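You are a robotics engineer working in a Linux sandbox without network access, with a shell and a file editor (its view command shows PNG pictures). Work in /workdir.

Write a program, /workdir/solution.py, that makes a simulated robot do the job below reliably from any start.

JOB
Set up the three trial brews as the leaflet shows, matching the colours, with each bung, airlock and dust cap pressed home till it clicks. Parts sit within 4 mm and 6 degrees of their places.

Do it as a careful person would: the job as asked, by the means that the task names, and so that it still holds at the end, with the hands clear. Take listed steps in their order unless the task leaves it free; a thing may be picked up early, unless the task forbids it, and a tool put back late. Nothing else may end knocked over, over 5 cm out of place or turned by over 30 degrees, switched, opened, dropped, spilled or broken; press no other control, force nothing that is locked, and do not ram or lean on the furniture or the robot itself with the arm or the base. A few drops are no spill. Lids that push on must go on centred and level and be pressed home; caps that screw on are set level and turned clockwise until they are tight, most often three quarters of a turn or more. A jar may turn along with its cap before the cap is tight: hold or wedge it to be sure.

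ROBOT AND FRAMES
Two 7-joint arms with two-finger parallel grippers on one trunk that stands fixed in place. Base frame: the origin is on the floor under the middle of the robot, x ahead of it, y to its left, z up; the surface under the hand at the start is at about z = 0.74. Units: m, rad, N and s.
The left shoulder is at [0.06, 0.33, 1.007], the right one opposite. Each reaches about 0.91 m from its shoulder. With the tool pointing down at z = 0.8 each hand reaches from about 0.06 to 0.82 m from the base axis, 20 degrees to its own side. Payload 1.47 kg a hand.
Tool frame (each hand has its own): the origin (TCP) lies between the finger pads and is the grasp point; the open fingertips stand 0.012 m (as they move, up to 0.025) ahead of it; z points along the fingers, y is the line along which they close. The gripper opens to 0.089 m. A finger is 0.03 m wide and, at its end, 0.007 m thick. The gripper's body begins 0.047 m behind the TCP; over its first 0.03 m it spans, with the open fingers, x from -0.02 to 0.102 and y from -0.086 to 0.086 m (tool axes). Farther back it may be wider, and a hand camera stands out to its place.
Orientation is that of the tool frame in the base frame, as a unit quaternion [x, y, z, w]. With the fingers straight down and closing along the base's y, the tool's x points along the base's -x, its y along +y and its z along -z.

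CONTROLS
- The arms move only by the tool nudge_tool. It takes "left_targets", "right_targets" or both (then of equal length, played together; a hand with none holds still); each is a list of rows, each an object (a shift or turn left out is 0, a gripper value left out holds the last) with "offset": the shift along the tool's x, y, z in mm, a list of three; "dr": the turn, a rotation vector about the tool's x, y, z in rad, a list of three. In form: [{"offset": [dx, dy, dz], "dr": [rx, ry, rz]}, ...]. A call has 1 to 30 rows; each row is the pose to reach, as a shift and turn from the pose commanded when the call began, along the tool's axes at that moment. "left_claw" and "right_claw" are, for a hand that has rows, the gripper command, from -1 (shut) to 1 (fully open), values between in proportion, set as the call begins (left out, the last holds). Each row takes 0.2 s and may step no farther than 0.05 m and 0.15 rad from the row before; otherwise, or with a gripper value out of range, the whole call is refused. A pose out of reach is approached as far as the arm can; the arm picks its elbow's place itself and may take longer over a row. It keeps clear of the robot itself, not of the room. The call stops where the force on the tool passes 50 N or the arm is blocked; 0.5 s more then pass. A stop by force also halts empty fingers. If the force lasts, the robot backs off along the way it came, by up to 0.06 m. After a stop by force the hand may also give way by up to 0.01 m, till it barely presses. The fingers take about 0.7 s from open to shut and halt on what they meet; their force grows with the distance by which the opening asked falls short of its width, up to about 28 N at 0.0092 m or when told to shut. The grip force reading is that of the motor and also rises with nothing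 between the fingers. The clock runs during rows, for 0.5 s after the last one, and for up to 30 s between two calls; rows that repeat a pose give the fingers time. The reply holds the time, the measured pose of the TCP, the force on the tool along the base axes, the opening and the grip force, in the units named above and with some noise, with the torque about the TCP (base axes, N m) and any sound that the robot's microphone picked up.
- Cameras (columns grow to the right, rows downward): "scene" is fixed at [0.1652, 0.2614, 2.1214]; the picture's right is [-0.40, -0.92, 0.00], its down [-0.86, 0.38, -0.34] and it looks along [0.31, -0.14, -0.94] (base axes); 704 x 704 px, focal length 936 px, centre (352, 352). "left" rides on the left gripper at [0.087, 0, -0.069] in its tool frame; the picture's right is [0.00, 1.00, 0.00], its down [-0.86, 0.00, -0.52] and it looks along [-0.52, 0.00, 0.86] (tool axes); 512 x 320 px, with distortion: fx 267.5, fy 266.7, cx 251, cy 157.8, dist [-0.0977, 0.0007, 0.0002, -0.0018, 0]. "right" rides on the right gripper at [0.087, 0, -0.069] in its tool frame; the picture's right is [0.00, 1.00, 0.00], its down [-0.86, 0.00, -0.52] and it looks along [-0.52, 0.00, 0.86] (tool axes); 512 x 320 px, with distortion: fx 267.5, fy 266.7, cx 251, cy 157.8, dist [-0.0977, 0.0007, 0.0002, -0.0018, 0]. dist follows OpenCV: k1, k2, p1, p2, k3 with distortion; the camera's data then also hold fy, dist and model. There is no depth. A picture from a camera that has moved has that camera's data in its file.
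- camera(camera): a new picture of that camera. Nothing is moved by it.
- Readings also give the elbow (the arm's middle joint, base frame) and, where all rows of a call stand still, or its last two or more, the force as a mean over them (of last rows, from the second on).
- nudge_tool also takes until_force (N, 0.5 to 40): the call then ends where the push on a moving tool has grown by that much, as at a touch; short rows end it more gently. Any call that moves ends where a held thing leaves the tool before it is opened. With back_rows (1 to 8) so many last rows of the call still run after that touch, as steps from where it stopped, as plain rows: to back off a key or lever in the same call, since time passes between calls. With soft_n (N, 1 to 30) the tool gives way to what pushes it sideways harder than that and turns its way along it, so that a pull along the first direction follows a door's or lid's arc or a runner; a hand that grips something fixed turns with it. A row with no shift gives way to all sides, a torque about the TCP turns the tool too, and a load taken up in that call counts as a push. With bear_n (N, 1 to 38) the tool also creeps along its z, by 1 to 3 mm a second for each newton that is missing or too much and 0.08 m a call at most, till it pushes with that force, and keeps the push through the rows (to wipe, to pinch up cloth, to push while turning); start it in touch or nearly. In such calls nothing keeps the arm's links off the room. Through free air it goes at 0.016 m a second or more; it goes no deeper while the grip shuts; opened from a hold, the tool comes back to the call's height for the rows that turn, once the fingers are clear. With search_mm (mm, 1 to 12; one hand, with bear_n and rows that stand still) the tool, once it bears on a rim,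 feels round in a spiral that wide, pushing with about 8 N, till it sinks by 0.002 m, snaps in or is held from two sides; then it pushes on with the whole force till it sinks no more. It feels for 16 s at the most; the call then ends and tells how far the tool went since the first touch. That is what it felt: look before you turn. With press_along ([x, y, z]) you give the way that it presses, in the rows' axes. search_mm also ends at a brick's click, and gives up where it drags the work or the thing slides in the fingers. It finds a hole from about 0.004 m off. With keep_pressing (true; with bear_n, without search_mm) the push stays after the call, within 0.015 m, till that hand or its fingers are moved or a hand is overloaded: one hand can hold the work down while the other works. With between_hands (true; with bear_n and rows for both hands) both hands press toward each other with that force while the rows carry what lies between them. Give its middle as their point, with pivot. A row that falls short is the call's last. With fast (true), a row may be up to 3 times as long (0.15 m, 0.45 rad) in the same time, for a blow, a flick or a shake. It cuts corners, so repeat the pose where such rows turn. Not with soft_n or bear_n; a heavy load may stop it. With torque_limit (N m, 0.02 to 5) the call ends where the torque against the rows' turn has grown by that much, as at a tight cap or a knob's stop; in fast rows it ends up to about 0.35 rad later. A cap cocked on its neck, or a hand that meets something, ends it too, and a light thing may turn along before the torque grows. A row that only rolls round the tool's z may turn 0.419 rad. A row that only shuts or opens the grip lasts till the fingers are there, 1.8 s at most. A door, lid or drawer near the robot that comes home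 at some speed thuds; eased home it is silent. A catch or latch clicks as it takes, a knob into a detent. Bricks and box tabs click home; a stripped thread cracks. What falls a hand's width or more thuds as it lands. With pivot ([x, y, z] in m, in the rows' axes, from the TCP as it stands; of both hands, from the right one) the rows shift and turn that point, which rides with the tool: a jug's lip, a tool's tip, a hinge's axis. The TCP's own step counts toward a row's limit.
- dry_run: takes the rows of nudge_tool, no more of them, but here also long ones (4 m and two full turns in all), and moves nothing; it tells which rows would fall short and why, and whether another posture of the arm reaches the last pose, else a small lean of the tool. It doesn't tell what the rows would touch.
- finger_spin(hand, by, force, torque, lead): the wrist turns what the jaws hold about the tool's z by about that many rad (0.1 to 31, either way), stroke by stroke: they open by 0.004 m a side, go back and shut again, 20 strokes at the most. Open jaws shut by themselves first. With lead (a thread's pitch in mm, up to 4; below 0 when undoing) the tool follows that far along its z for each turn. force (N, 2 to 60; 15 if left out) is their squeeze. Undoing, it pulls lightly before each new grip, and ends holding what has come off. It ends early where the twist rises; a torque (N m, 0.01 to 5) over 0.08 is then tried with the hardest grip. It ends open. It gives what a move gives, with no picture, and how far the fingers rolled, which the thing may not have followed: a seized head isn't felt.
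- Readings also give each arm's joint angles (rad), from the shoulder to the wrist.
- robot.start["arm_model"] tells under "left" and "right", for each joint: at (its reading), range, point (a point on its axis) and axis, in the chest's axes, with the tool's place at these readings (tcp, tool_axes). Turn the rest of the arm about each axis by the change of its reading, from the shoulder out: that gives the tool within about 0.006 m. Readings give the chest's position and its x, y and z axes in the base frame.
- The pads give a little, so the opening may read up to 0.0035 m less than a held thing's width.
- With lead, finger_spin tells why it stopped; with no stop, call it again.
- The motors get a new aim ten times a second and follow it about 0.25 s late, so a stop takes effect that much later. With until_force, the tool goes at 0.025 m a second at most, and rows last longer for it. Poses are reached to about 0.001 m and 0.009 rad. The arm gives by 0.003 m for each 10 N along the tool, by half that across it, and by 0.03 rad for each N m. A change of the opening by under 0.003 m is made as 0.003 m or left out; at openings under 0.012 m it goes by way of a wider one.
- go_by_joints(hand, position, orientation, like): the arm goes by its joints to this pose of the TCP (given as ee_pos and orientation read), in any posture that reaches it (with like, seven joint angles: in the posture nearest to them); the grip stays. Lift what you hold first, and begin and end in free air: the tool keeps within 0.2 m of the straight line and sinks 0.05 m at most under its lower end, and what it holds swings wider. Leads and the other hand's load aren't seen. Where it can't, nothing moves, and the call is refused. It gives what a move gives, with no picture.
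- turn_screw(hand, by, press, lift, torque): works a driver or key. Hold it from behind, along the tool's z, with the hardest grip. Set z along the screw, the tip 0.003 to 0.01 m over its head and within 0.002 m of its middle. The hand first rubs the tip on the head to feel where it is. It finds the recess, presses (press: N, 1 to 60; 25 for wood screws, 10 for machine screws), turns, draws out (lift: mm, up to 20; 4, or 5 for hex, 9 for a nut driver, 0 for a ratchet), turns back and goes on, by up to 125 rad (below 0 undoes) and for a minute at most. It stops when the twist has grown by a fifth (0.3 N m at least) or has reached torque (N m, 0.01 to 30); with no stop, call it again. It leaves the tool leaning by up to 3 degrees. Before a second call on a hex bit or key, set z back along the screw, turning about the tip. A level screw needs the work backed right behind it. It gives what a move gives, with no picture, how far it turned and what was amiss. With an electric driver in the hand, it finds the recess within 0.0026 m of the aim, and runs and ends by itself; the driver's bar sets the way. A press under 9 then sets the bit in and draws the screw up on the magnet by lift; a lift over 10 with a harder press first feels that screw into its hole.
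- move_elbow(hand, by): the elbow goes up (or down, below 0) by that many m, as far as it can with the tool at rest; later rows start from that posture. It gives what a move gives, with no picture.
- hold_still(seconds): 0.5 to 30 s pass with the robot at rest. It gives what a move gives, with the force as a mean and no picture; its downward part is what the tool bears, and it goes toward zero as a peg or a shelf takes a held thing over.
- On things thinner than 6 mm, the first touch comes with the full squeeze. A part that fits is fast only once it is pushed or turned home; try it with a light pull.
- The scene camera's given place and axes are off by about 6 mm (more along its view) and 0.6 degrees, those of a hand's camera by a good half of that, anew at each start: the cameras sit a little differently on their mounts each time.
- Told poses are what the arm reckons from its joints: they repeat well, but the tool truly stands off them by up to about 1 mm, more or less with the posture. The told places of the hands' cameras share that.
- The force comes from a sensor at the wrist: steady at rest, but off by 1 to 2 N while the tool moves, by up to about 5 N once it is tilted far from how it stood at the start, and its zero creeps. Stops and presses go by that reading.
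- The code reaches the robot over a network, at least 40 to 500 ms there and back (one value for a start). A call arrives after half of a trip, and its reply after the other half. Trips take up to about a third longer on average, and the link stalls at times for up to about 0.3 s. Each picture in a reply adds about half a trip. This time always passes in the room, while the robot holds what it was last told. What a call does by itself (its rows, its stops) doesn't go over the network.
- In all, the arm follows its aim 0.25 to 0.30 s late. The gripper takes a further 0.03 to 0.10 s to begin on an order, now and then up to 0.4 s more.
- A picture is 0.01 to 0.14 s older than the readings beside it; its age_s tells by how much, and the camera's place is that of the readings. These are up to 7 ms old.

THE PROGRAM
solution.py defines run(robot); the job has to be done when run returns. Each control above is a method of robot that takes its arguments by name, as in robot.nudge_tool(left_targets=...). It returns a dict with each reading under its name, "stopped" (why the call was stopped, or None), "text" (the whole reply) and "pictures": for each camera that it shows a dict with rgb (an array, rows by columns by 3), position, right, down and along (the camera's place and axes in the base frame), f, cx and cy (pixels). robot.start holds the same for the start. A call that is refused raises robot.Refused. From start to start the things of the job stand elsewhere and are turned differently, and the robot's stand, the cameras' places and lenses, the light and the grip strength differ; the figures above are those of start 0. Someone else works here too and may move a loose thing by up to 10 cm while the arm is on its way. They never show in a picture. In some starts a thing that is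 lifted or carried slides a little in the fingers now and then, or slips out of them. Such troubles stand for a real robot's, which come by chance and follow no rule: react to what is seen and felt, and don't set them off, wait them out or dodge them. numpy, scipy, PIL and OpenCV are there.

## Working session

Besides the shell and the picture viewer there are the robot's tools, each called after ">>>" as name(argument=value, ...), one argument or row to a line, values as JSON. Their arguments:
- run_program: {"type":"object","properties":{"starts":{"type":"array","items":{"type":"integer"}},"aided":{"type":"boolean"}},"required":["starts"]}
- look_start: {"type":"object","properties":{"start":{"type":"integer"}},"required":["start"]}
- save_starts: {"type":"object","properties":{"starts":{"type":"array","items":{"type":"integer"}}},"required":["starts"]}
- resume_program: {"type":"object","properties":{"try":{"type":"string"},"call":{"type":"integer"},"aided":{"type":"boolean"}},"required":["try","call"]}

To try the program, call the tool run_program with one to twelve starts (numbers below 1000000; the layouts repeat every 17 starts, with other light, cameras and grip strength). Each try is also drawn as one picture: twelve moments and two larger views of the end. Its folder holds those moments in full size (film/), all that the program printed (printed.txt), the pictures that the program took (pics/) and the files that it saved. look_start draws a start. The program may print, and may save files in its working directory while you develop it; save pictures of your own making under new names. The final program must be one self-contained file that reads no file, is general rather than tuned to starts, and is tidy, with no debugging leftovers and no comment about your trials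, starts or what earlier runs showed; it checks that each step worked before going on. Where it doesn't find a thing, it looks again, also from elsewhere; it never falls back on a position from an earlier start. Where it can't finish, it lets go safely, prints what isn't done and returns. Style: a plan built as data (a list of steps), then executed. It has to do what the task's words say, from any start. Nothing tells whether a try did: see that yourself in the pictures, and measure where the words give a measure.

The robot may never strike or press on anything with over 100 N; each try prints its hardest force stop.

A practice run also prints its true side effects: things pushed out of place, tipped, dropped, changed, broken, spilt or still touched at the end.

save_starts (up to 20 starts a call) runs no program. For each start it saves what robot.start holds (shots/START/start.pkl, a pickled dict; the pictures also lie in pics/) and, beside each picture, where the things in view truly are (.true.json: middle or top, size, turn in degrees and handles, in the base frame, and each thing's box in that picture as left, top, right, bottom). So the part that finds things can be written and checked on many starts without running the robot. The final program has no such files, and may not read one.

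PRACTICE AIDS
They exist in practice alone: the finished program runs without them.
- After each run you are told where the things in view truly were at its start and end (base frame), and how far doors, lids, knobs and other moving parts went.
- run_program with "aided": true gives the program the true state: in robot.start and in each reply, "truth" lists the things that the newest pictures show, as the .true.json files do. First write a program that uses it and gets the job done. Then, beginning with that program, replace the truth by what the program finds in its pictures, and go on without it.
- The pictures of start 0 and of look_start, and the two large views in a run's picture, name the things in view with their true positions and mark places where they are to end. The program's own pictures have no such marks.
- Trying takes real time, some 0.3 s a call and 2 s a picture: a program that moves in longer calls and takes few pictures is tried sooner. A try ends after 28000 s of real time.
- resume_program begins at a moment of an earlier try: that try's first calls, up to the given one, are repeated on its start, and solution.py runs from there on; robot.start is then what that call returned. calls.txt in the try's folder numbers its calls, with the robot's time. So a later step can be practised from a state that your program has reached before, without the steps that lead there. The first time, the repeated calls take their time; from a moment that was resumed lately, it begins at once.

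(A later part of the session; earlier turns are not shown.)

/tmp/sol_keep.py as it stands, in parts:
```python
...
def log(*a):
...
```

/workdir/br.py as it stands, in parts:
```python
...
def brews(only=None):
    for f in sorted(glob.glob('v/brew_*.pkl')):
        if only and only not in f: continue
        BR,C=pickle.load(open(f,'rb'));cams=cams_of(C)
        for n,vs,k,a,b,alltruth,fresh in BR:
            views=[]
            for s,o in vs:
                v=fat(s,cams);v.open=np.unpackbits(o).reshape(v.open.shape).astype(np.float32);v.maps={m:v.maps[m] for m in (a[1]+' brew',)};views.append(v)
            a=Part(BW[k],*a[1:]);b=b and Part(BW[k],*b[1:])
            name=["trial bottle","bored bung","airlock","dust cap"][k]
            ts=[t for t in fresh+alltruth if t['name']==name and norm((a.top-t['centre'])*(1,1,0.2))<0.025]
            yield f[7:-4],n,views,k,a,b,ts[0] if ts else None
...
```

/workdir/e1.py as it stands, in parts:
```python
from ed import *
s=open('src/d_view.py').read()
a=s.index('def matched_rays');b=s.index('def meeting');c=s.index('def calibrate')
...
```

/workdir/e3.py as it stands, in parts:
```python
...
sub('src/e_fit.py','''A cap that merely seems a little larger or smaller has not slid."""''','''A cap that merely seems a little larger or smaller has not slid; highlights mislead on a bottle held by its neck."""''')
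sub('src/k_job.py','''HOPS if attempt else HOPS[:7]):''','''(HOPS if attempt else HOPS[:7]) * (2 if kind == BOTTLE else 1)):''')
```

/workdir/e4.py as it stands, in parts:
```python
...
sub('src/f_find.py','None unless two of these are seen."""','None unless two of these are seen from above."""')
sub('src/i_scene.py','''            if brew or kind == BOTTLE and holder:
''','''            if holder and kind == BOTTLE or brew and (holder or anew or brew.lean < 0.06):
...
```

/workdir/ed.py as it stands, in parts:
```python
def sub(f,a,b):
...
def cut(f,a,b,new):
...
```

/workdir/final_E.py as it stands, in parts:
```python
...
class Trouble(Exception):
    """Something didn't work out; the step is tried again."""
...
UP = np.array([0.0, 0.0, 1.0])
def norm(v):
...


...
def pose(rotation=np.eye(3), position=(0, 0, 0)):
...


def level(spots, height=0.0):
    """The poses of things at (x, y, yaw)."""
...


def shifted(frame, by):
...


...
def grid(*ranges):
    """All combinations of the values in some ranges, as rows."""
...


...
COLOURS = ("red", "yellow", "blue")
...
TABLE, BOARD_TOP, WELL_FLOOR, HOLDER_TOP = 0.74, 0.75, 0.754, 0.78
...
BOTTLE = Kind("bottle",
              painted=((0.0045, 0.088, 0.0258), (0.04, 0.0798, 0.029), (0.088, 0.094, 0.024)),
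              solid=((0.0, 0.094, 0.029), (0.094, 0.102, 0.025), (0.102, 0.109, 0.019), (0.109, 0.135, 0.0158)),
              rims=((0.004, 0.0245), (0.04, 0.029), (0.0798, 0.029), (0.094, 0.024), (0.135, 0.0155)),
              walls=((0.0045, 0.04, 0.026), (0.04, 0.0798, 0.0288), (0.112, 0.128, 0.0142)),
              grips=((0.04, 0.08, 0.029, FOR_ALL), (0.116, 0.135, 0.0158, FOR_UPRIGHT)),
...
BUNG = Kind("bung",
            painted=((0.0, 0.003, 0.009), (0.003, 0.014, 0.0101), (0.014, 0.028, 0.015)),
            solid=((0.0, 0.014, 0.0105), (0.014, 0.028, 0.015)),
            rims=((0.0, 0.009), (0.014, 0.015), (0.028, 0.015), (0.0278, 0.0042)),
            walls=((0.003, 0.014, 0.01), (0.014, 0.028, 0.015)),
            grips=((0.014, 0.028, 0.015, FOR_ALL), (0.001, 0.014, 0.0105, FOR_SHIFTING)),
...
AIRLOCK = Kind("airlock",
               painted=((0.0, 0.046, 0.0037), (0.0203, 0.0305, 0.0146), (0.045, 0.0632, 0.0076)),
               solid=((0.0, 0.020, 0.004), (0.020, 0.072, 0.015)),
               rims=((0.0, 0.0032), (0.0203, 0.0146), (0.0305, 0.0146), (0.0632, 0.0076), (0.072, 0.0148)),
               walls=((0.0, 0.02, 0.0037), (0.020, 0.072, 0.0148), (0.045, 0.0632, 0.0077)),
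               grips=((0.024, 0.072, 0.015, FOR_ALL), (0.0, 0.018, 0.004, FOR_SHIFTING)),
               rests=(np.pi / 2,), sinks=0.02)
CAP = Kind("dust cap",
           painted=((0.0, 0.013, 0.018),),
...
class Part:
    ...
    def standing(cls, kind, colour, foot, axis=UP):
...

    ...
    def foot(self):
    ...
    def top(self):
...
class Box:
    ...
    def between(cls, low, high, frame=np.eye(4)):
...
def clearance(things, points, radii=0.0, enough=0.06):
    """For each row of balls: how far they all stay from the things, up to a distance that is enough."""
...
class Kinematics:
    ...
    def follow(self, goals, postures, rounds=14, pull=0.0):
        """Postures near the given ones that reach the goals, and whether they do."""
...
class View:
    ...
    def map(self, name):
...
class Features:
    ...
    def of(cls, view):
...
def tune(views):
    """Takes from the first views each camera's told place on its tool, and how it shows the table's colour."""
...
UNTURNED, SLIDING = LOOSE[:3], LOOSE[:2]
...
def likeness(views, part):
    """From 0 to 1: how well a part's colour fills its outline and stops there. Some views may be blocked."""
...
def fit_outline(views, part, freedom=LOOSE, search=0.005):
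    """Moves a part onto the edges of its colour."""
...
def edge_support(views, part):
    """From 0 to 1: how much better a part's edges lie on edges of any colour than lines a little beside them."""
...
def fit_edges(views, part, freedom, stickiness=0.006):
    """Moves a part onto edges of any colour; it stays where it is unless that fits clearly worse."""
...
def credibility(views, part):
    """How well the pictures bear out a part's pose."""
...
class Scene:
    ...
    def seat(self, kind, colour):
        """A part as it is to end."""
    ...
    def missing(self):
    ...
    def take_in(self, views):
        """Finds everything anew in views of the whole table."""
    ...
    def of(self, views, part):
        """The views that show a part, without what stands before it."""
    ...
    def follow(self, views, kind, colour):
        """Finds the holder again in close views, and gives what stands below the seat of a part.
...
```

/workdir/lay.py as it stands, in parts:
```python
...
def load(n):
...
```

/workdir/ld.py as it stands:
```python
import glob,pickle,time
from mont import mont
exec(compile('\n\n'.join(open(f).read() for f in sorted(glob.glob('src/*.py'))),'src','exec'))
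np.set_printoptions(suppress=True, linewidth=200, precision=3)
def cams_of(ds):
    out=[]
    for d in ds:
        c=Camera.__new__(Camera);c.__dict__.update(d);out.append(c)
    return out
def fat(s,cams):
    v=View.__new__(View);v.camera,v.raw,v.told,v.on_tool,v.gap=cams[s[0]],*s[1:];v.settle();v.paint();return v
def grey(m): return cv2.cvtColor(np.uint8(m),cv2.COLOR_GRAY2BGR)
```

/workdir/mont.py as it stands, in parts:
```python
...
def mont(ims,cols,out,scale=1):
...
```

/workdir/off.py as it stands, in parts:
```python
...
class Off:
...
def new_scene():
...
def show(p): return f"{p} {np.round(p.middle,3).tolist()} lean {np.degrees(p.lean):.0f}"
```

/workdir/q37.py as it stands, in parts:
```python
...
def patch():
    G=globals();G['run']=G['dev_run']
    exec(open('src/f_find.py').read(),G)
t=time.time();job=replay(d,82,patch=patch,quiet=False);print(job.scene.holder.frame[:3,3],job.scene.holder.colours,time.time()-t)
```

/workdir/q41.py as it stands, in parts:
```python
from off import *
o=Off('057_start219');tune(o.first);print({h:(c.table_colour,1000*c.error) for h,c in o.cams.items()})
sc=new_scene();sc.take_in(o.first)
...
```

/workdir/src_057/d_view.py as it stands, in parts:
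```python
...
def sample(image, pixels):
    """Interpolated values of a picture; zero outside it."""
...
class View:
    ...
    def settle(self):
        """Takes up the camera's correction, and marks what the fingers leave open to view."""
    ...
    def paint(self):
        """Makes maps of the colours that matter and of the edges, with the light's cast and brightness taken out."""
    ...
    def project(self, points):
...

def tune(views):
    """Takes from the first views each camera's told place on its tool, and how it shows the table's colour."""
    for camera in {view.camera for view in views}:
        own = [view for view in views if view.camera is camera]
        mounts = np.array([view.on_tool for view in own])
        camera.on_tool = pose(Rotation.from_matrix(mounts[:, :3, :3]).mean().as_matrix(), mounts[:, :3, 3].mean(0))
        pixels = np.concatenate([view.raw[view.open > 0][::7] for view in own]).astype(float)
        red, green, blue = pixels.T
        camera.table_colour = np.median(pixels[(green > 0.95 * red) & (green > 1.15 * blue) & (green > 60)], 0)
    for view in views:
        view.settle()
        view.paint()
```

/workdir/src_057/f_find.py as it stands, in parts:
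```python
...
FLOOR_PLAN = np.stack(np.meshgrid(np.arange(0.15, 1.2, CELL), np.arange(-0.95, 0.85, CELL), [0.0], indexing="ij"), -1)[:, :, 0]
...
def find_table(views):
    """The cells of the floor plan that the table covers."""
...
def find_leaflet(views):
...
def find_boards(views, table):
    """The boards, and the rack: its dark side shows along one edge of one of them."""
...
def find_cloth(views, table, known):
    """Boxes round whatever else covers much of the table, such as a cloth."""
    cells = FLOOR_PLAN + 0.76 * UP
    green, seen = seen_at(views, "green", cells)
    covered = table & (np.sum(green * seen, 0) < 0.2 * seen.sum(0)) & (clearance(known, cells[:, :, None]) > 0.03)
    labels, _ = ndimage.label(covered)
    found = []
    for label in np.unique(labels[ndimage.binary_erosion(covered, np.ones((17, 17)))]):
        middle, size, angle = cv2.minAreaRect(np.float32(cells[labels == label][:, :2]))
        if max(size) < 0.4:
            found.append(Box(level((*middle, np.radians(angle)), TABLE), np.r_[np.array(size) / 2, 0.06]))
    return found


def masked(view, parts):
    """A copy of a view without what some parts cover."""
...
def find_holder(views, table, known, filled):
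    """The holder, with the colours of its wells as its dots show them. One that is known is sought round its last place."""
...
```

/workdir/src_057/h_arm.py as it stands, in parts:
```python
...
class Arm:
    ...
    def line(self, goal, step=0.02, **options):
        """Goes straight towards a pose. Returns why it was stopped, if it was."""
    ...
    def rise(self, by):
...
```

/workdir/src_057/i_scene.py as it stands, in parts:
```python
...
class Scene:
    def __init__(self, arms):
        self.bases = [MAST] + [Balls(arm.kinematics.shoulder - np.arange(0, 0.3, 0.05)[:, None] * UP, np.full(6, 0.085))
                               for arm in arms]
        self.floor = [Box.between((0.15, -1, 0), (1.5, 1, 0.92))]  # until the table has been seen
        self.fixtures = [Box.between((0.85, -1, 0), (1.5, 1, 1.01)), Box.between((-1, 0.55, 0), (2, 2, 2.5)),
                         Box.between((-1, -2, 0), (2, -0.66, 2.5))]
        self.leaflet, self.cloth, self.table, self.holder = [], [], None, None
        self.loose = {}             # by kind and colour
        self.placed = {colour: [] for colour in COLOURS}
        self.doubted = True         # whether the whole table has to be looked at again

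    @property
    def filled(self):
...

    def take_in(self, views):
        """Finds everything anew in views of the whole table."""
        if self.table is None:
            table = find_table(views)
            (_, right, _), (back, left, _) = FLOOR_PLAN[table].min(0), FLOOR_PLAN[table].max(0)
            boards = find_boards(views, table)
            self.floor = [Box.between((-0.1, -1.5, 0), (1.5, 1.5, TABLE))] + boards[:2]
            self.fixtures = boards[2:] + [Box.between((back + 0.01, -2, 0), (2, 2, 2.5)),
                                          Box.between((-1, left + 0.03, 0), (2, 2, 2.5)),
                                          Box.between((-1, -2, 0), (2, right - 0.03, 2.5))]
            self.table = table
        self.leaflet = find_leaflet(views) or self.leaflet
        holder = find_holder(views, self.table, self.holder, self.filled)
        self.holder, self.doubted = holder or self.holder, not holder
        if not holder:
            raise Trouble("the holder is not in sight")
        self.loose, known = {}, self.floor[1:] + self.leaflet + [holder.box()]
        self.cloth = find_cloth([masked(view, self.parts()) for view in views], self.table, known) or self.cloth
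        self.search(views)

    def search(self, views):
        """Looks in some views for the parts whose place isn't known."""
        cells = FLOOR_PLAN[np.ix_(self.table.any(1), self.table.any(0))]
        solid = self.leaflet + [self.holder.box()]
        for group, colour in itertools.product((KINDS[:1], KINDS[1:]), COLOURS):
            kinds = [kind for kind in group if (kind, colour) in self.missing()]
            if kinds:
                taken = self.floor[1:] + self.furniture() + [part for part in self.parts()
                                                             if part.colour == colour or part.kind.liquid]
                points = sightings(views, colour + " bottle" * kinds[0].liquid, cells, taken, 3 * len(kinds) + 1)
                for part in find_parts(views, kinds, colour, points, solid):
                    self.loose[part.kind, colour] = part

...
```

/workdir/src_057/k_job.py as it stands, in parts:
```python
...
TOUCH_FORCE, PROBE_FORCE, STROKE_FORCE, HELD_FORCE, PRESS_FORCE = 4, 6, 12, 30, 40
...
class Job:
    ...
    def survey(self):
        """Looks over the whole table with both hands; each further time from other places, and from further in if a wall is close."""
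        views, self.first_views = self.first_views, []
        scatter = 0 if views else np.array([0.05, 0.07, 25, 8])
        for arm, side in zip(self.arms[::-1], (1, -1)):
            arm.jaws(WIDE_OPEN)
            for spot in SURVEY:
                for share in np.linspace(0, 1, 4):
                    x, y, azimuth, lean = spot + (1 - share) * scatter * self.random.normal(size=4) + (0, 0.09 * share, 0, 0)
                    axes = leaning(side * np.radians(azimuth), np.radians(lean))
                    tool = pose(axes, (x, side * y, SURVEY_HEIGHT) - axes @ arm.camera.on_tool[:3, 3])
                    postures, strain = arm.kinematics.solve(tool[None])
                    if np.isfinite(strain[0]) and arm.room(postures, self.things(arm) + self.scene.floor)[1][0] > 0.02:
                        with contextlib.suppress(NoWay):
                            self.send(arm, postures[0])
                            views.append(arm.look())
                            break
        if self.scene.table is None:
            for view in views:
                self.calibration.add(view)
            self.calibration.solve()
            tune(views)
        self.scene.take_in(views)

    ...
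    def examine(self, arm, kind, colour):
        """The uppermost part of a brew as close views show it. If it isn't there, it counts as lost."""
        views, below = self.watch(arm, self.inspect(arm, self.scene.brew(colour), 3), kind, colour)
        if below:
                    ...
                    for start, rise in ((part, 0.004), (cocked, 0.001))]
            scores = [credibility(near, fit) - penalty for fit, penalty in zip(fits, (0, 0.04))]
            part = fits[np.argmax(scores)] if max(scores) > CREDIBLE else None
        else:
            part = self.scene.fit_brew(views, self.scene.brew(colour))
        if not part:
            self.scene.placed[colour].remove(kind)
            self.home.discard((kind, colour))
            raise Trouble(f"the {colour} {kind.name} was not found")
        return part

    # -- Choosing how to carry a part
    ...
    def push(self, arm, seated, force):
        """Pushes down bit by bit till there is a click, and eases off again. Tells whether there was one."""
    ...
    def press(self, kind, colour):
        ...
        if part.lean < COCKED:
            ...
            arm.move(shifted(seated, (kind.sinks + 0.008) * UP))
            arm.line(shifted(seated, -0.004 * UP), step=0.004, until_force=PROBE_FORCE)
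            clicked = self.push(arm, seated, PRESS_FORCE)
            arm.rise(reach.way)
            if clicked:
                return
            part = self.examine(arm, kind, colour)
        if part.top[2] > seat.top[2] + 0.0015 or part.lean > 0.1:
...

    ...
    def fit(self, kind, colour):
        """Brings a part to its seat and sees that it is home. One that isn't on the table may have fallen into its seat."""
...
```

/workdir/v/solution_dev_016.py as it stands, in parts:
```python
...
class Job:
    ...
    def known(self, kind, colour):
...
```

View /workdir/v/a.png

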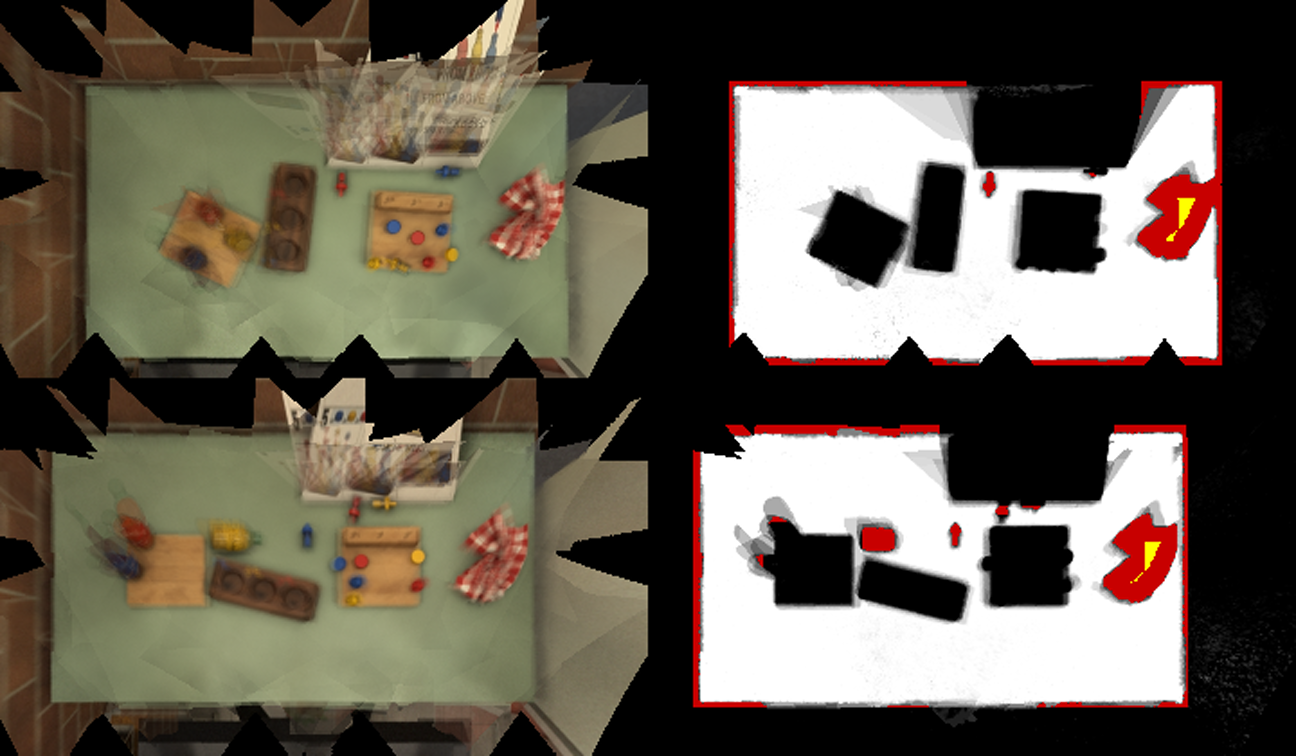

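```bash
cd /workdir
cat > q43.py <<'EOF'
from off import *
o=Off('057_start219');tune(o.first)
sc=new_scene();sc.search=lambda v:None;sc.take_in(o.first)
sc.placed={c:[BOTTLE,BUNG,AIRLOCK] for c in COLOURS}
ims=[]
for a,b in ((831,843),(856,867)):
    views=o.views(a,b);kind,colour=AIRLOCK,'red'
    below=sc.follow(views,kind,colour)
    part = Part.standing(kind, colour, below.top - 0.7 * kind.sinks * below.axis, below.axis)
    near = sc.of(views, part)
    rocking = np.c_[np.eye(3)[:2] * 0.35 * kind.height, np.eye(3)[:2]]
    cocked = fit_outline(near, part, np.vstack([0.05 * SLIDING, 0.15 * UNTURNED[2:], 0.3 * rocking]))
    fits = [fit_edges(near, start, np.diag([0.0015, 0.0015, rise, 0.08, 0.08, 0.08])[:5]) for start, rise in ((part, 0.004), (cocked, 0.001))]
    for f in fits: print(show(f),likeness(near,f),edge_support(near,f),credibility(near,f))
    print('seat',show(sc.seat(kind,colour)))
    ims+=[v.raw[...,::-1].copy() for v in views]
fs=sorted(glob.glob('runs/057_start226/pics/*.png'),key=num)
ims+=[cv2.imread(f) for f in (fs[-7],fs[-4],fs[-1])]
mont(ims,3,'v/a.png',0.85)
EOF
python3 q43.py
```

```text
red airlock [0.678, 0.03, 0.919] lean 8 0.3920542542716819 0.065271445 0.5225971435090857
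red airlock [0.677, 0.031, 0.909] lean 2 0.5829468386127309 0.14235356 0.8676539676143483
seat red airlock [0.677, 0.031, 0.919] lean 0
red airlock [0.678, 0.029, 0.917] lean 14 0.4332107991503087 0.07160516 0.5764211208151189
red airlock [0.677, 0.032, 0.908] lean 3 0.5920845463298274 0.15929985 0.9106842472575618
seat red airlock [0.677, 0.031, 0.919] lean 0
```

View /workdir/v/a.png

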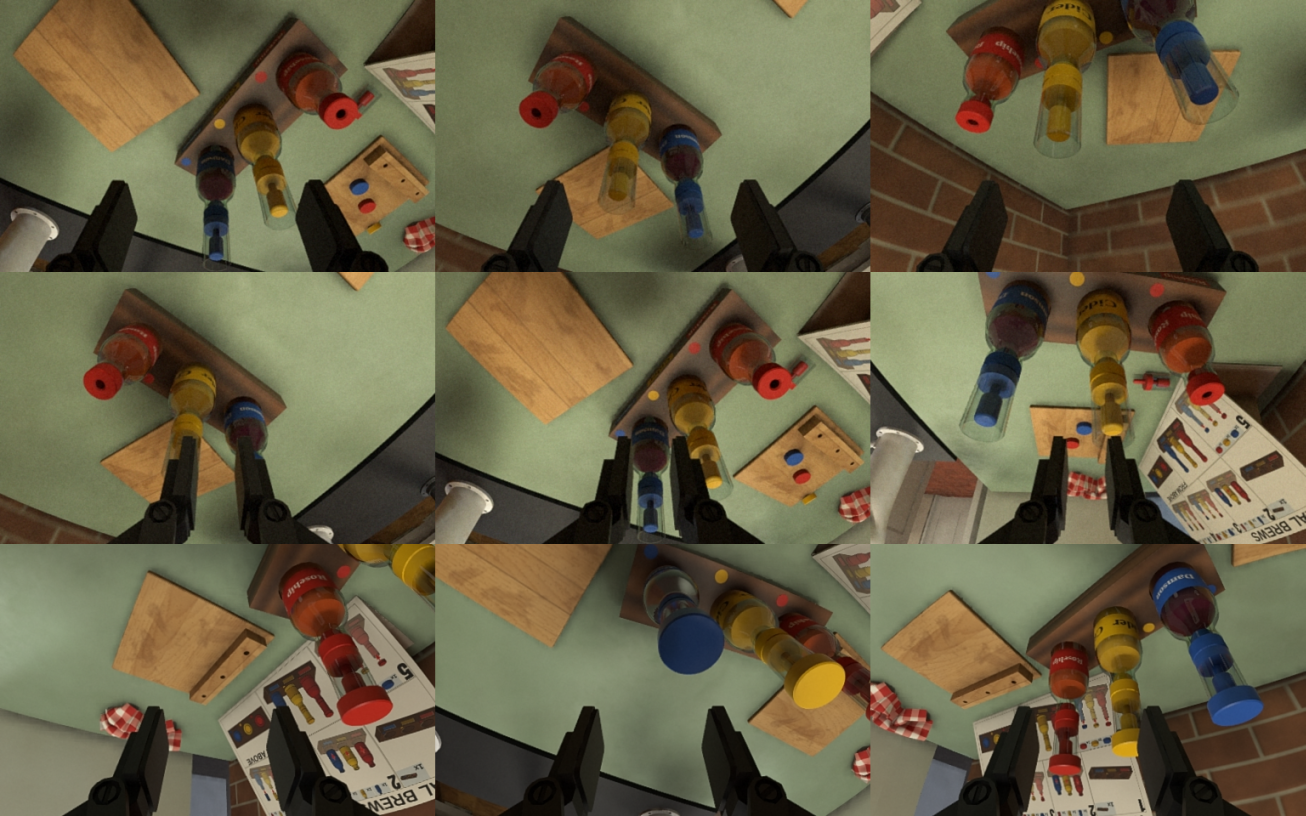

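```bash
cd /workdir; python3 - <<'EOF'
from ed import *
cut('src/d_view.py', 'def tune(views):', None, '''def table_colour(views):
    """How one camera shows the table, whatever its cast: the commonest tint on the table's plane before the robot."""
    def tint(colours):
        return np.log((colours[:, ::2] + 1.0) / (colours[:, 1:2] + 1.0))

    spots = grid(np.arange(0.25, 0.8, 0.02), np.arange(-0.5, 0.5, 0.02), [TABLE])
    tints = tint(np.concatenate([sample(view.raw, view.project(spots))[sample(view.open, view.project(spots)) > 0.9]
                                 for view in views]))
    commonest = tints[cKDTree(tints).query_ball_point(tints, 0.06, return_length=True).argmax()]
    colours = np.concatenate([view.raw[view.open > 0][::7] for view in views])
    return np.median(colours[(norm(tint(colours) - commonest) < 0.1) & (colours[:, 1] > 50)], 0)


def tune(views):
    """Takes from the first views each camera's told place on its tool, and how it shows the table's colour."""
    for camera in {view.camera for view in views}:
        own = [view for view in views if view.camera is camera]
        mounts = np.array([view.on_tool for view in own])
        camera.on_tool = pose(Rotation.from_matrix(mounts[:, :3, :3]).mean().as_matrix(), mounts[:, :3, 3].mean(0))
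        camera.table_colour = table_colour(own)
    for view in views:
        view.settle()
        view.paint()
''')
sub('src/f_find.py', """    covered = table & (np.sum(green * seen, 0) < 0.2 * seen.sum(0)) & (clearance(known, cells[:, :, None]) > 0.03)
    labels, _ = ndimage.label(covered)
    found = []
    for label in np.unique(labels[ndimage.binary_erosion(covered, np.ones((17, 17)))]):
        middle, size, angle = cv2.minAreaRect(np.float32(cells[labels == label][:, :2]))
        if max(size) < 0.4:
            found.append(Box(level((*middle, np.radians(angle)), TABLE), np.r_[np.array(size) / 2, 0.06]))
    return found""", """    covered = table & (np.sum(green * seen, 0) < 0.2 * seen.sum(0)) & (clearance(known, cells[:, :, None]) > 0.03)
    cores = ndimage.binary_erosion(covered, np.ones((17, 17)))
    broad = ndimage.binary_opening(covered, np.ones((7, 7)))
    labels, _ = ndimage.label(ndimage.binary_dilation(ndimage.binary_dilation(cores, iterations=36, mask=broad),
                                                      iterations=4, mask=covered))
    found = []
    for label in np.unique(labels[cores]):
        middle, size, angle = cv2.minAreaRect(np.float32(cells[labels == label][:, :2]))
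        if max(size) < 0.45:
            found.append(Box(level((*middle, np.radians(angle)), TABLE), np.r_[np.array(size) / 2, 0.06]))
    return found""")
cut('src/i_scene.py', '    def take_in(self, views):', '        self.loose, known = {}', '''    def take_in(self, views):
        """Finds everything anew in views of the whole table. The table is settled once the holder is found on it."""
        table = find_table(views) if self.table is None else self.table
        holder = find_holder(views, table, self.holder, self.filled)
        self.holder, self.doubted = holder or self.holder, not holder
        if not holder:
            raise Trouble("the holder is not in sight")
        if self.table is None:
            (_, right, _), (back, left, _) = FLOOR_PLAN[table].min(0), FLOOR_PLAN[table].max(0)
            boards = find_boards(views, table)
            self.floor = [Box.between((-0.1, -1.5, 0), (1.5, 1.5, TABLE))] + boards[:2]
            self.fixtures = boards[2:] + [Box.between((back + 0.01, -2, 0), (2, 2, 2.5)),
                                          Box.between((-1, left + 0.03, 0), (2, 2, 2.5)),
                                          Box.between((-1, -2, 0), (2, right - 0.03, 2.5))]
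            self.table = table
        self.leaflet = find_leaflet(views) or self.leaflet
''')
sub('src/i_scene.py', """        self.search(views)

    def search(self, views):
        \"\"\"Looks in some views for the parts whose place isn't known.\"\"\"""", """        self.search(views, spare=self.spare)
        self.spare = min(self.spare + 6, 20)

    def search(self, views, spare=1):
        \"\"\"Looks in some views for the parts whose place isn't known, at three places for each and some to spare.\"\"\"""")
sub('src/i_scene.py', "3 * len(kinds) + 1)", "3 * len(kinds) + spare)")
sub('src/i_scene.py', """        self.doubted = True         # whether the whole table has to be looked at again
""", """        self.doubted = True         # whether the whole table has to be looked at again
        self.spare = 1              # each further search of the whole table is more thorough
""")
sub('src/k_job.py', """                            break
        if self.scene.table is None:""", """                            break
        if len(views) < 2:
            raise Trouble("there is no way to look over the table")
        if self.scene.table is None:""")
sub('src/k_job.py', """            scores = [credibility(near, fit) - penalty for fit, penalty in zip(fits, (0, 0.04))]
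""", """            deepest = below.top[2] - kind.sinks - 0.005
            scores = [(credibility(near, fit) - penalty) * (fit.foot[2] > deepest) for fit, penalty in zip(fits, (0, 0.04))]
""")
sub('src/k_job.py', """        if not part:
            self.scene.placed[colour].remove(kind)
            self.home.discard((kind, colour))
            raise Trouble(f"the {colour} {kind.name} was not found")
        return part
""", """        return part or self.lose(kind, colour)

    def lose(self, kind, colour):
        \"\"\"Notes that a part is not in its seat.\"\"\"
        self.scene.placed[colour].remove(kind)
        self.home.discard((kind, colour))
        raise Trouble(f"the {colour} {kind.name} was not found")
""")
sub('src/k_job.py', """            arm.line(shifted(seated, -0.004 * UP), step=0.004, until_force=PROBE_FORCE)
            clicked = self.push(arm, seated, PRESS_FORCE)
            arm.rise(reach.way)
            if clicked:
                return
""", """            clicks = arm.clicks
            felt = arm.line(shifted(seated, -0.007 * UP), step=0.004, until_force=PROBE_FORCE)
            if felt and arm.clicks == clicks:
                self.push(arm, seated, PRESS_FORCE)
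            arm.rise(reach.way)
            if arm.clicks > clicks:
                return
            if not felt:
                self.lose(kind, colour)
""")
EOF
sed -n 1,81p src/h_arm.py
```

```text
# ----------------------------------------------------------------------------------------------
# Moving an arm
# ----------------------------------------------------------------------------------------------
WIDE_OPEN = 0.089
AMPLE_MARGIN, TIGHT_MARGIN = 0.04, 0.018                           # kept from things on the way
LEG = 0.42                                                         # the most that a joint turns in one call
GRIPPER_BOXES = (((-0.021, -0.05, -0.075), (0.021, 0.05, -0.043)), ((-0.038, -0.05, -0.15), (0.038, 0.05, -0.075)),
                 ((-0.058, -0.017, -0.114), (-0.03, 0.017, -0.078)))
GRIPPER_BALLS = ((0.093, 0, -0.079, 0.026), (0.07, 0, -0.096, 0.016), (0.05, 0, -0.11, 0.016), (0, -0.05, -0.165, 0.02),
                 (0, 0, -0.17, 0.048), (0, 0, -0.21, 0.048), (0, 0, -0.25, 0.048), (0, 0, -0.28, 0.05))


@lru_cache
def hand_balls(millimetres):
    """Balls (x, y, z, radius) that cover the hand at an opening, in the tool frame."""
    boxes = finger_boxes(millimetres / 1000) + list(GRIPPER_BOXES)
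    covers = [(0.009, 0.0), (0.014, 0.001), (0.02, 0.003), (0.03, 0.004)] * 2 + [(0.03, 0.008)] * 3
    return np.vstack([grid(*(np.linspace(a, b, 2 + int((b - a) / spacing)) for a, b in zip(*box)), [radius])
                      for box, (spacing, radius) in zip(boxes, covers)] + [GRIPPER_BALLS])


def hand_room(things, tools, gap, enough, tips_only=False):
    """How far the hand stays from some things at each of many poses."""
    balls = hand_balls(round(1000 * gap))
    balls = balls[balls[:, 3] == 0] if tips_only else balls
    return np.concatenate([clearance(things, apply(tools[i:i + 200], balls[:, :3]), balls[:, 3], enough)
                           for i in range(0, len(tools), 200)] + [[]])


class Arm:
    """One arm with its gripper and camera."""

    def __init__(self, robot, readings, hand):
        self.robot, self.readings, self.hand = robot, readings, hand
        chest = pose(np.array(readings["chest axes"]).T, readings["chest position"])
        self.kinematics = Kinematics(readings["arm_model"][hand], chest)
        self.picture = readings["pictures"][hand]
        self.camera = Camera(self.picture, self.tool)
        self.parked = self.kinematics.solve(pose(leaning(0.0, 0.0), self.kinematics.shoulder + (0.22, 0, 0.12))[None])[0][0]
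        self.held = None            # the part in the jaws, in the tool frame
        self.clicks = 0

    @property
    def tool(self):
        return pose(Rotation.from_quat(self.read("orientation")).as_matrix(), self.read("ee_pos"))

    @property
    def posture(self):
        return np.array(self.read("joint angles"))

    @property
    def gap(self):
        return min(max(self.read("finger_gap"), 0.0), WIDE_OPEN)

    @property
    def force(self):
        return np.array(self.read("force"))

    def read(self, name):
        return self.readings[f"{self.hand}_{name}"]

    def call(self, control, **arguments):
        """Runs a control and takes up its readings. Returns why it was stopped, if it was."""
        try:
            reply = getattr(self.robot, control)(**arguments)
        except self.robot.Refused as refusal:
            raise NoWay(f"a move was refused ({refusal})") from refusal
        self.readings.update(reply)
        self.clicks += (reply.get("heard") or "").count("snap")
        stopped = reply.get("stopped") or ""
        if self.held and ("left the tool" in stopped or self.gap < 0.004):
            lost, self.held = self.held, None
            raise Slip(f"the {lost} slipped out of the fingers")
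        return "" if "left the tool" in stopped else stopped

    def nudge(self, rows, **options):
        return self.call("nudge_tool", **{f"{self.hand}_targets": rows}, **options)

    def jaws(self, gap):
        self.nudge([{"offset": [0, 0, 0]}], **{f"{self.hand}_claw": float(np.clip(2 * gap / WIDE_OPEN - 1, -1, 1))})
```

>>> save_starts(
  starts=[300,301,302,303,304,305,306,307,308,309,310,311,312,313,314,315,316,317,318,319],
)

```text
shots/300: start.pkl, pics/000_scene.true.json, pics/000_right.true.json, pics/000_left.true.json
shots/301: start.pkl, pics/000_scene.true.json, pics/000_right.true.json, pics/000_left.true.json
shots/302: start.pkl, pics/000_scene.true.json, pics/000_right.true.json, pics/000_left.true.json
shots/303: start.pkl, pics/000_scene.true.json, pics/000_right.true.json, pics/000_left.true.json
shots/304: start.pkl, pics/000_scene.true.json, pics/000_right.true.json, pics/000_left.true.json
shots/305: start.pkl, pics/000_scene.true.json, pics/000_right.true.json, pics/000_left.true.json
shots/306: start.pkl, pics/000_scene.true.json, pics/000_right.true.json, pics/000_left.true.json
shots/307: start.pkl, pics/000_scene.true.json, pics/000_right.true.json, pics/000_left.true.json
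shots/308: start.pkl, pics/000_scene.true.json, pics/000_right.true.json, pics/000_left.true.json
shots/309: start.pkl, pics/000_scene.true.json, pics/000_right.true.json, pics/000_left.true.json
shots/310: start.pkl, pics/000_scene.true.json, pics/000_right.true.json, pics/000_left.true.json
shots/311: start.pkl, pics/000_scene.true.json, pics/000_right.true.json, pics/000_left.true.json
shots/312: start.pkl, pics/000_scene.true.json, pics/000_right.true.json, pics/000_left.true.json
shots/313: start.pkl, pics/000_scene.true.json, pics/000_right.true.json, pics/000_left.true.json
shots/314: start.pkl, pics/000_scene.true.json, pics/000_right.true.json, pics/000_left.true.json
shots/315: start.pkl, pics/000_scene.true.json, pics/000_right.true.json, pics/000_left.true.json
shots/316: start.pkl, pics/000_scene.true.json, pics/000_right.true.json, pics/000_left.true.json
shots/317: start.pkl, pics/000_scene.true.json, pics/000_right.true.json, pics/000_left.true.json
shots/318: start.pkl, pics/000_scene.true.json, pics/000_right.true.json, pics/000_left.true.json
shots/319: start.pkl, pics/000_scene.true.json, pics/000_right.true.json, pics/000_left.true.json
```

```bash
cd /workdir; cat lay.py | head -30; ls v/lay_*; cat > reg.py <<'EOF'
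from off import *
import sys
def truth_of(n):
    out=[]
    for f in glob.glob(f'shots/{n%17}/pics/*.true.json'):
        d=json.load(open(f)); out+=d if isinstance(d,list) else d.get('things',[])
    return out
NAME={"bottle":"trial bottle","bung":"bored bung","airlock":"airlock","dust cap":"dust cap"}
seen=set()
runs=[d.split('/')[-1] for r in sys.argv[2:] for d in sorted(glob.glob(f'runs/{r}_start*'))]
k,m=map(int,sys.argv[1].split('/'))
for run in runs[k::m]:
    n=int(run.split('start')[1]);t0=time.time()
    cache=f'v/cal_{run}.pkl'
    o=Off(run,solve=not os.path.exists(cache))
    if os.path.exists(cache):
        for h,e in pickle.load(open(cache,'rb')).items(): o.cams[h].error=e
    else: pickle.dump({h:c.error for h,c in o.cams.items()},open(cache,'wb'))
    old={}
    for h,c in o.cams.items():
        px=np.concatenate([v.raw[v.open>0][::7] for v in o.first if v.camera is c]).astype(float);r,g,b=px.T
        old[h]=np.median(px[(g>0.95*r)&(g>1.15*b)&(g>60)],0)
    tune(o.first);sc=new_scene()
    try: sc.take_in(o.first)
    except Exception as e: print(run,'FAIL',e);continue
    tr=truth_of(n);bad=[];creds=[]
    for p in sc.loose.values():
        ts=[t for t in tr if t['name']==NAME[p.kind.name]]
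        d=min(norm(p.middle-t['centre']) for t in ts);c=credibility(sc.of(o.first,p),p);creds.append(c)
        if d>0.006: bad.append(f"{show(p)} d{1000*d:.0f} c{c:.2f}")
    print(run,' '.join(f"{np.int32(c.table_colour).tolist()}{'' if np.abs(c.table_colour-old[h]).max()<4 else 'was'+str(np.int32(old[h]).tolist())}" for h,c in o.cams.items()).replace(' ',''),
      'cloth',[np.int32(200*b.half[:2]).tolist() for b in sc.cloth],'boards',len(sc.floor)-1,len(sc.fixtures)-3,'' if sc.leaflet else 'NOLEAFLET',f"min{min(creds):.2f}",[(k.name,c) for k,c in sc.missing()] or '',*bad,flush=True)
EOF
export OMP_NUM_THREADS=1; (timeout 560 python3 reg.py 0/2 057 038 > o0.txt 2>&1 &  timeout 560 python3 reg.py 1/2 057 038 > o1.txt 2>&1; wait); sort o0.txt o1.txt
```

```text
exec(open('st.py').read())
def load(n):
    S=pickle.load(open(f'v/lay_{n}.pkl','rb'))
    f=Fake();f.start=pickle.load(open(f'shots/{n}/start.pkl','rb'))
    job=Job(f);s=job.scene
    for k in ('floor','fixtures','leaflet','cloth'): setattr(s,k,[Box(*b) for b in S[k]])
    s.table=S['table'];s.holder=Holder(*S['holder']);s.doubted=False
    s.loose={(KN[k],c):Part(KN[k],c,m,a) for k,c,m,a in S['loose']}
    return job
BGR=dict(red=(40,40,220),yellow=(0,190,230),blue=(200,80,30))
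def draw(s,title='',scale=330,marks=()):
    im=np.full((int(0.95*scale),int(1.65*scale),3),255,np.uint8)
    P=lambda p:(int((0.8-p[1])*scale),int((1.15-p[0])*scale))
    c=FLOOR_PLAN[s.table];cv2.rectangle(im,P(c.min(0)),P(c.max(0)),(190,230,190),-1)
    for b,col in [(b,(140,190,220)) for b in s.floor[1:]]+[(b,(60,110,160)) for b in s.fixtures[:-3]]+[(b,(170,170,170)) for b in s.leaflet]+[(b,(200,180,255)) for b in s.cloth]+[(s.holder.box(),(50,70,100))]:
        pts=apply(b.frame,grid(*zip(-b.half,b.half)));
        if b in s.leaflet: pts=apply(b.frame,grid(*zip(-b.half*(1,1,-1),b.half)))
        cv2.fillConvexPoly(im,cv2.convexHull(np.int32([P(p) for p in pts])),col)
    for col in COLOURS: cv2.circle(im,P(s.holder.well(col)),int(.03*scale),BGR[col],1)
    for p in s.parts():
        for m,r in zip(*p.balls()): cv2.circle(im,P(m),max(1,int(r*scale)),BGR[p.colour],-1)
        cv2.putText(im,p.kind.name[:2] ,P(p.middle),0,0.3*scale/330,(0,0,0),1)
    for m in marks: cv2.circle(im,P(m),int(.05*scale),(255,0,255),2)
    cv2.putText(im,title,(3,14),0,0.45,(0,0,0),1)
    return im
v/lay_0.pkl
v/lay_1.pkl
v/lay_10.pkl
v/lay_11.pkl
v/lay_12.pkl
v/lay_13.pkl
v/lay_14.pkl
v/lay_15.pkl
v/lay_16.pkl
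v/lay_2.pkl
v/lay_3.pkl
v/lay_4.pkl
v/lay_5.pkl
v/lay_6.pkl
v/lay_7.pkl
v/lay_8.pkl
v/lay_9.pkl
038_start204 [117,134,105][127,135,102] cloth [[17, 24]] boards 2 1  min1.01 
038_start205 [138,141,101][127,136,100] cloth [[17, 24]] boards 2 1  min1.14 
038_start206 [147,152,110][131,145,110] cloth [[17, 24]] boards 2 1  min1.10 
038_start207 [144,147,105][137,144,106] cloth [[17, 24]] boards 2 1  min1.17 
038_start208 [120,124,89][112,125,91] cloth [[17, 23]] boards 2 1  min1.20 
038_start209 [113,126,99][117,124,96] cloth [[17, 24]] boards 2 1  min1.13 
038_start210 [113,120,88][119,132,99] cloth [[17, 24]] boards 2 1  min1.08 
038_start211 [116,121,86][126,134,98] cloth [[17, 23]] boards 2 1  min1.13 
038_start212 [132,139,100][122,132,98] cloth [[17, 24]] boards 2 1  min1.02 
038_start213 [134,133,95][139,139,102] cloth [[17, 25]] boards 2 1  min1.06 
038_start214 [124,134,99][131,140,113] cloth [[18, 24]] boards 2 1  min1.13 
038_start215 [117,128,96][134,144,109] cloth [[17, 26]] boards 2 1  min1.04 
057_start216 [132,137,104][126,133,105] cloth [[17, 23]] boards 2 1  min1.13 
057_start217 [100,109,81][118,129,98] cloth [[17, 24]] boards 2 1  min1.15 
057_start218 [127,133,98][138,143,107] cloth [[17, 24]] boards 2 1  min1.00 
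057_start219 [120,127,90][132,142,105] cloth [[18, 28]] boards 2 1  min1.09 
057_start220 [156,123,75]was[81,78,39][126,125,89] cloth [[17, 24]] boards 2 1  min1.16 
057_start221 [112,116,83][136,145,108] cloth [[17, 24]] boards 2 1  min1.02 
057_start222 [125,135,105][125,134,105] cloth [[17, 24]] boards 2 1  min1.18 
057_start223 [119,125,91][133,135,100] cloth [[17, 24]] boards 2 1  min1.08 
057_start224 [129,133,93][141,142,101] cloth [[17, 24]] boards 2 1  min1.06  blue airlock [0.773, -0.502, 0.755] lean 75 d6 c1.06
057_start225 [131,143,105][138,142,106] cloth [[17, 23]] boards 2 1  min1.21 
057_start226 [120,129,103][121,132,102] cloth [[18, 27]] boards 2 1  min1.09 
057_start227 [130,139,106][130,144,117] cloth [[17, 24]] boards 2 1  min0.93 
```

>>> save_starts(
  starts=[320,321,322,323,324,325,326,327,328,329,330,331,332,333,334,335,336,337,338,339],
)

```text
shots/320: start.pkl, pics/000_scene.true.json, pics/000_right.true.json, pics/000_left.true.json
shots/321: start.pkl, pics/000_scene.true.json, pics/000_right.true.json, pics/000_left.true.json
shots/322: start.pkl, pics/000_scene.true.json, pics/000_right.true.json, pics/000_left.true.json
shots/323: start.pkl, pics/000_scene.true.json, pics/000_right.true.json, pics/000_left.true.json
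shots/324: start.pkl, pics/000_scene.true.json, pics/000_right.true.json, pics/000_left.true.json
shots/325: start.pkl, pics/000_scene.true.json, pics/000_right.true.json, pics/000_left.true.json
shots/326: start.pkl, pics/000_scene.true.json, pics/000_right.true.json, pics/000_left.true.json
shots/327: start.pkl, pics/000_scene.true.json, pics/000_right.true.json, pics/000_left.true.json
shots/328: start.pkl, pics/000_scene.true.json, pics/000_right.true.json, pics/000_left.true.json
shots/329: start.pkl, pics/000_scene.true.json, pics/000_right.true.json, pics/000_left.true.json
shots/330: start.pkl, pics/000_scene.true.json, pics/000_right.true.json, pics/000_left.true.json
shots/331: start.pkl, pics/000_scene.true.json, pics/000_right.true.json, pics/000_left.true.json
shots/332: start.pkl, pics/000_scene.true.json, pics/000_right.true.json, pics/000_left.true.json
shots/333: start.pkl, pics/000_scene.true.json, pics/000_right.true.json, pics/000_left.true.json
shots/334: start.pkl, pics/000_scene.true.json, pics/000_right.true.json, pics/000_left.true.json
shots/335: start.pkl, pics/000_scene.true.json, pics/000_right.true.json, pics/000_left.true.json
shots/336: start.pkl, pics/000_scene.true.json, pics/000_right.true.json, pics/000_left.true.json
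shots/337: start.pkl, pics/000_scene.true.json, pics/000_right.true.json, pics/000_left.true.json
shots/338: start.pkl, pics/000_scene.true.json, pics/000_right.true.json, pics/000_left.true.json
shots/339: start.pkl, pics/000_scene.true.json, pics/000_right.true.json, pics/000_left.true.json
```

>>> save_starts(
  starts=[340,341,342,343,344,345,346,347,348,349,350,351,352,353,354,355,356,357,358,359],
)

```text
shots/340: start.pkl, pics/000_scene.true.json, pics/000_right.true.json, pics/000_left.true.json
shots/341: start.pkl, pics/000_scene.true.json, pics/000_right.true.json, pics/000_left.true.json
shots/342: start.pkl, pics/000_scene.true.json, pics/000_right.true.json, pics/000_left.true.json
shots/343: start.pkl, pics/000_scene.true.json, pics/000_right.true.json, pics/000_left.true.json
shots/344: start.pkl, pics/000_scene.true.json, pics/000_right.true.json, pics/000_left.true.json
shots/345: start.pkl, pics/000_scene.true.json, pics/000_right.true.json, pics/000_left.true.json
shots/346: start.pkl, pics/000_scene.true.json, pics/000_right.true.json, pics/000_left.true.json
shots/347: start.pkl, pics/000_scene.true.json, pics/000_right.true.json, pics/000_left.true.json
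shots/348: start.pkl, pics/000_scene.true.json, pics/000_right.true.json, pics/000_left.true.json
shots/349: start.pkl, pics/000_scene.true.json, pics/000_right.true.json, pics/000_left.true.json
shots/350: start.pkl, pics/000_scene.true.json, pics/000_right.true.json, pics/000_left.true.json
shots/351: start.pkl, pics/000_scene.true.json, pics/000_right.true.json, pics/000_left.true.json
shots/352: start.pkl, pics/000_scene.true.json, pics/000_right.true.json, pics/000_left.true.json
shots/353: start.pkl, pics/000_scene.true.json, pics/000_right.true.json, pics/000_left.true.json
shots/354: start.pkl, pics/000_scene.true.json, pics/000_right.true.json, pics/000_left.true.json
shots/355: start.pkl, pics/000_scene.true.json, pics/000_right.true.json, pics/000_left.true.json
shots/356: start.pkl, pics/000_scene.true.json, pics/000_right.true.json, pics/000_left.true.json
shots/357: start.pkl, pics/000_scene.true.json, pics/000_right.true.json, pics/000_left.true.json
shots/358: start.pkl, pics/000_scene.true.json, pics/000_right.true.json, pics/000_left.true.json
shots/359: start.pkl, pics/000_scene.true.json, pics/000_right.true.json, pics/000_left.true.json
```

>>> save_starts(
  starts=[360,361,362,363,364,365,366,367,368,369,370,371,372,373,374,375,376,377,378,379],
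)

```text
shots/360: start.pkl, pics/000_scene.true.json, pics/000_right.true.json, pics/000_left.true.json
shots/361: start.pkl, pics/000_scene.true.json, pics/000_right.true.json, pics/000_left.true.json
shots/362: start.pkl, pics/000_scene.true.json, pics/000_right.true.json, pics/000_left.true.json
shots/363: start.pkl, pics/000_scene.true.json, pics/000_right.true.json, pics/000_left.true.json
shots/364: start.pkl, pics/000_scene.true.json, pics/000_right.true.json, pics/000_left.true.json
shots/365: start.pkl, pics/000_scene.true.json, pics/000_right.true.json, pics/000_left.true.json
shots/366: start.pkl, pics/000_scene.true.json, pics/000_right.true.json, pics/000_left.true.json
shots/367: start.pkl, pics/000_scene.true.json, pics/000_right.true.json, pics/000_left.true.json
shots/368: start.pkl, pics/000_scene.true.json, pics/000_right.true.json, pics/000_left.true.json
shots/369: start.pkl, pics/000_scene.true.json, pics/000_right.true.json, pics/000_left.true.json
shots/370: start.pkl, pics/000_scene.true.json, pics/000_right.true.json, pics/000_left.true.json
shots/371: start.pkl, pics/000_scene.true.json, pics/000_right.true.json, pics/000_left.true.json
shots/372: start.pkl, pics/000_scene.true.json, pics/000_right.true.json, pics/000_left.true.json
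shots/373: start.pkl, pics/000_scene.true.json, pics/000_right.true.json, pics/000_left.true.json
shots/374: start.pkl, pics/000_scene.true.json, pics/000_right.true.json, pics/000_left.true.json
shots/375: start.pkl, pics/000_scene.true.json, pics/000_right.true.json, pics/000_left.true.json
shots/376: start.pkl, pics/000_scene.true.json, pics/000_right.true.json, pics/000_left.true.json
shots/377: start.pkl, pics/000_scene.true.json, pics/000_right.true.json, pics/000_left.true.json
shots/378: start.pkl, pics/000_scene.true.json, pics/000_right.true.json, pics/000_left.true.json
shots/379: start.pkl, pics/000_scene.true.json, pics/000_right.true.json, pics/000_left.true.json
```

>>> save_starts(
  starts=[380,381,382,383,384,385,386,387,388,389,390,391,392,393,394,395,396,397,398,399],
)

```text
shots/380: start.pkl, pics/000_scene.true.json, pics/000_right.true.json, pics/000_left.true.json
shots/381: start.pkl, pics/000_scene.true.json, pics/000_right.true.json, pics/000_left.true.json
shots/382: start.pkl, pics/000_scene.true.json, pics/000_right.true.json, pics/000_left.true.json
shots/383: start.pkl, pics/000_scene.true.json, pics/000_right.true.json, pics/000_left.true.json
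shots/384: start.pkl, pics/000_scene.true.json, pics/000_right.true.json, pics/000_left.true.json
shots/385: start.pkl, pics/000_scene.true.json, pics/000_right.true.json, pics/000_left.true.json
shots/386: start.pkl, pics/000_scene.true.json, pics/000_right.true.json, pics/000_left.true.json
shots/387: start.pkl, pics/000_scene.true.json, pics/000_right.true.json, pics/000_left.true.json
shots/388: start.pkl, pics/000_scene.true.json, pics/000_right.true.json, pics/000_left.true.json
shots/389: start.pkl, pics/000_scene.true.json, pics/000_right.true.json, pics/000_left.true.json
shots/390: start.pkl, pics/000_scene.true.json, pics/000_right.true.json, pics/000_left.true.json
shots/391: start.pkl, pics/000_scene.true.json, pics/000_right.true.json, pics/000_left.true.json
shots/392: start.pkl, pics/000_scene.true.json, pics/000_right.true.json, pics/000_left.true.json
shots/393: start.pkl, pics/000_scene.true.json, pics/000_right.true.json, pics/000_left.true.json
shots/394: start.pkl, pics/000_scene.true.json, pics/000_right.true.json, pics/000_left.true.json
shots/395: start.pkl, pics/000_scene.true.json, pics/000_right.true.json, pics/000_left.true.json
shots/396: start.pkl, pics/000_scene.true.json, pics/000_right.true.json, pics/000_left.true.json
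shots/397: start.pkl, pics/000_scene.true.json, pics/000_right.true.json, pics/000_left.true.json
shots/398: start.pkl, pics/000_scene.true.json, pics/000_right.true.json, pics/000_left.true.json
shots/399: start.pkl, pics/000_scene.true.json, pics/000_right.true.json, pics/000_left.true.json
```

>>> save_starts(
  starts=[400,401,402,403,404,405,406,407,408,409,410,411,412,413,414,415,416,417,418,419],
)

```text
shots/400: start.pkl, pics/000_scene.true.json, pics/000_right.true.json, pics/000_left.true.json
shots/401: start.pkl, pics/000_scene.true.json, pics/000_right.true.json, pics/000_left.true.json
shots/402: start.pkl, pics/000_scene.true.json, pics/000_right.true.json, pics/000_left.true.json
shots/403: start.pkl, pics/000_scene.true.json, pics/000_right.true.json, pics/000_left.true.json
shots/404: start.pkl, pics/000_scene.true.json, pics/000_right.true.json, pics/000_left.true.json
shots/405: start.pkl, pics/000_scene.true.json, pics/000_right.true.json, pics/000_left.true.json
shots/406: start.pkl, pics/000_scene.true.json, pics/000_right.true.json, pics/000_left.true.json
shots/407: start.pkl, pics/000_scene.true.json, pics/000_right.true.json, pics/000_left.true.json
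shots/408: start.pkl, pics/000_scene.true.json, pics/000_right.true.json, pics/000_left.true.json
shots/409: start.pkl, pics/000_scene.true.json, pics/000_right.true.json, pics/000_left.true.json
shots/410: start.pkl, pics/000_scene.true.json, pics/000_right.true.json, pics/000_left.true.json
shots/411: start.pkl, pics/000_scene.true.json, pics/000_right.true.json, pics/000_left.true.json
shots/412: start.pkl, pics/000_scene.true.json, pics/000_right.true.json, pics/000_left.true.json
shots/413: start.pkl, pics/000_scene.true.json, pics/000_right.true.json, pics/000_left.true.json
shots/414: start.pkl, pics/000_scene.true.json, pics/000_right.true.json, pics/000_left.true.json
shots/415: start.pkl, pics/000_scene.true.json, pics/000_right.true.json, pics/000_left.true.json
shots/416: start.pkl, pics/000_scene.true.json, pics/000_right.true.json, pics/000_left.true.json
shots/417: start.pkl, pics/000_scene.true.json, pics/000_right.true.json, pics/000_left.true.json
shots/418: start.pkl, pics/000_scene.true.json, pics/000_right.true.json, pics/000_left.true.json
shots/419: start.pkl, pics/000_scene.true.json, pics/000_right.true.json, pics/000_left.true.json
```

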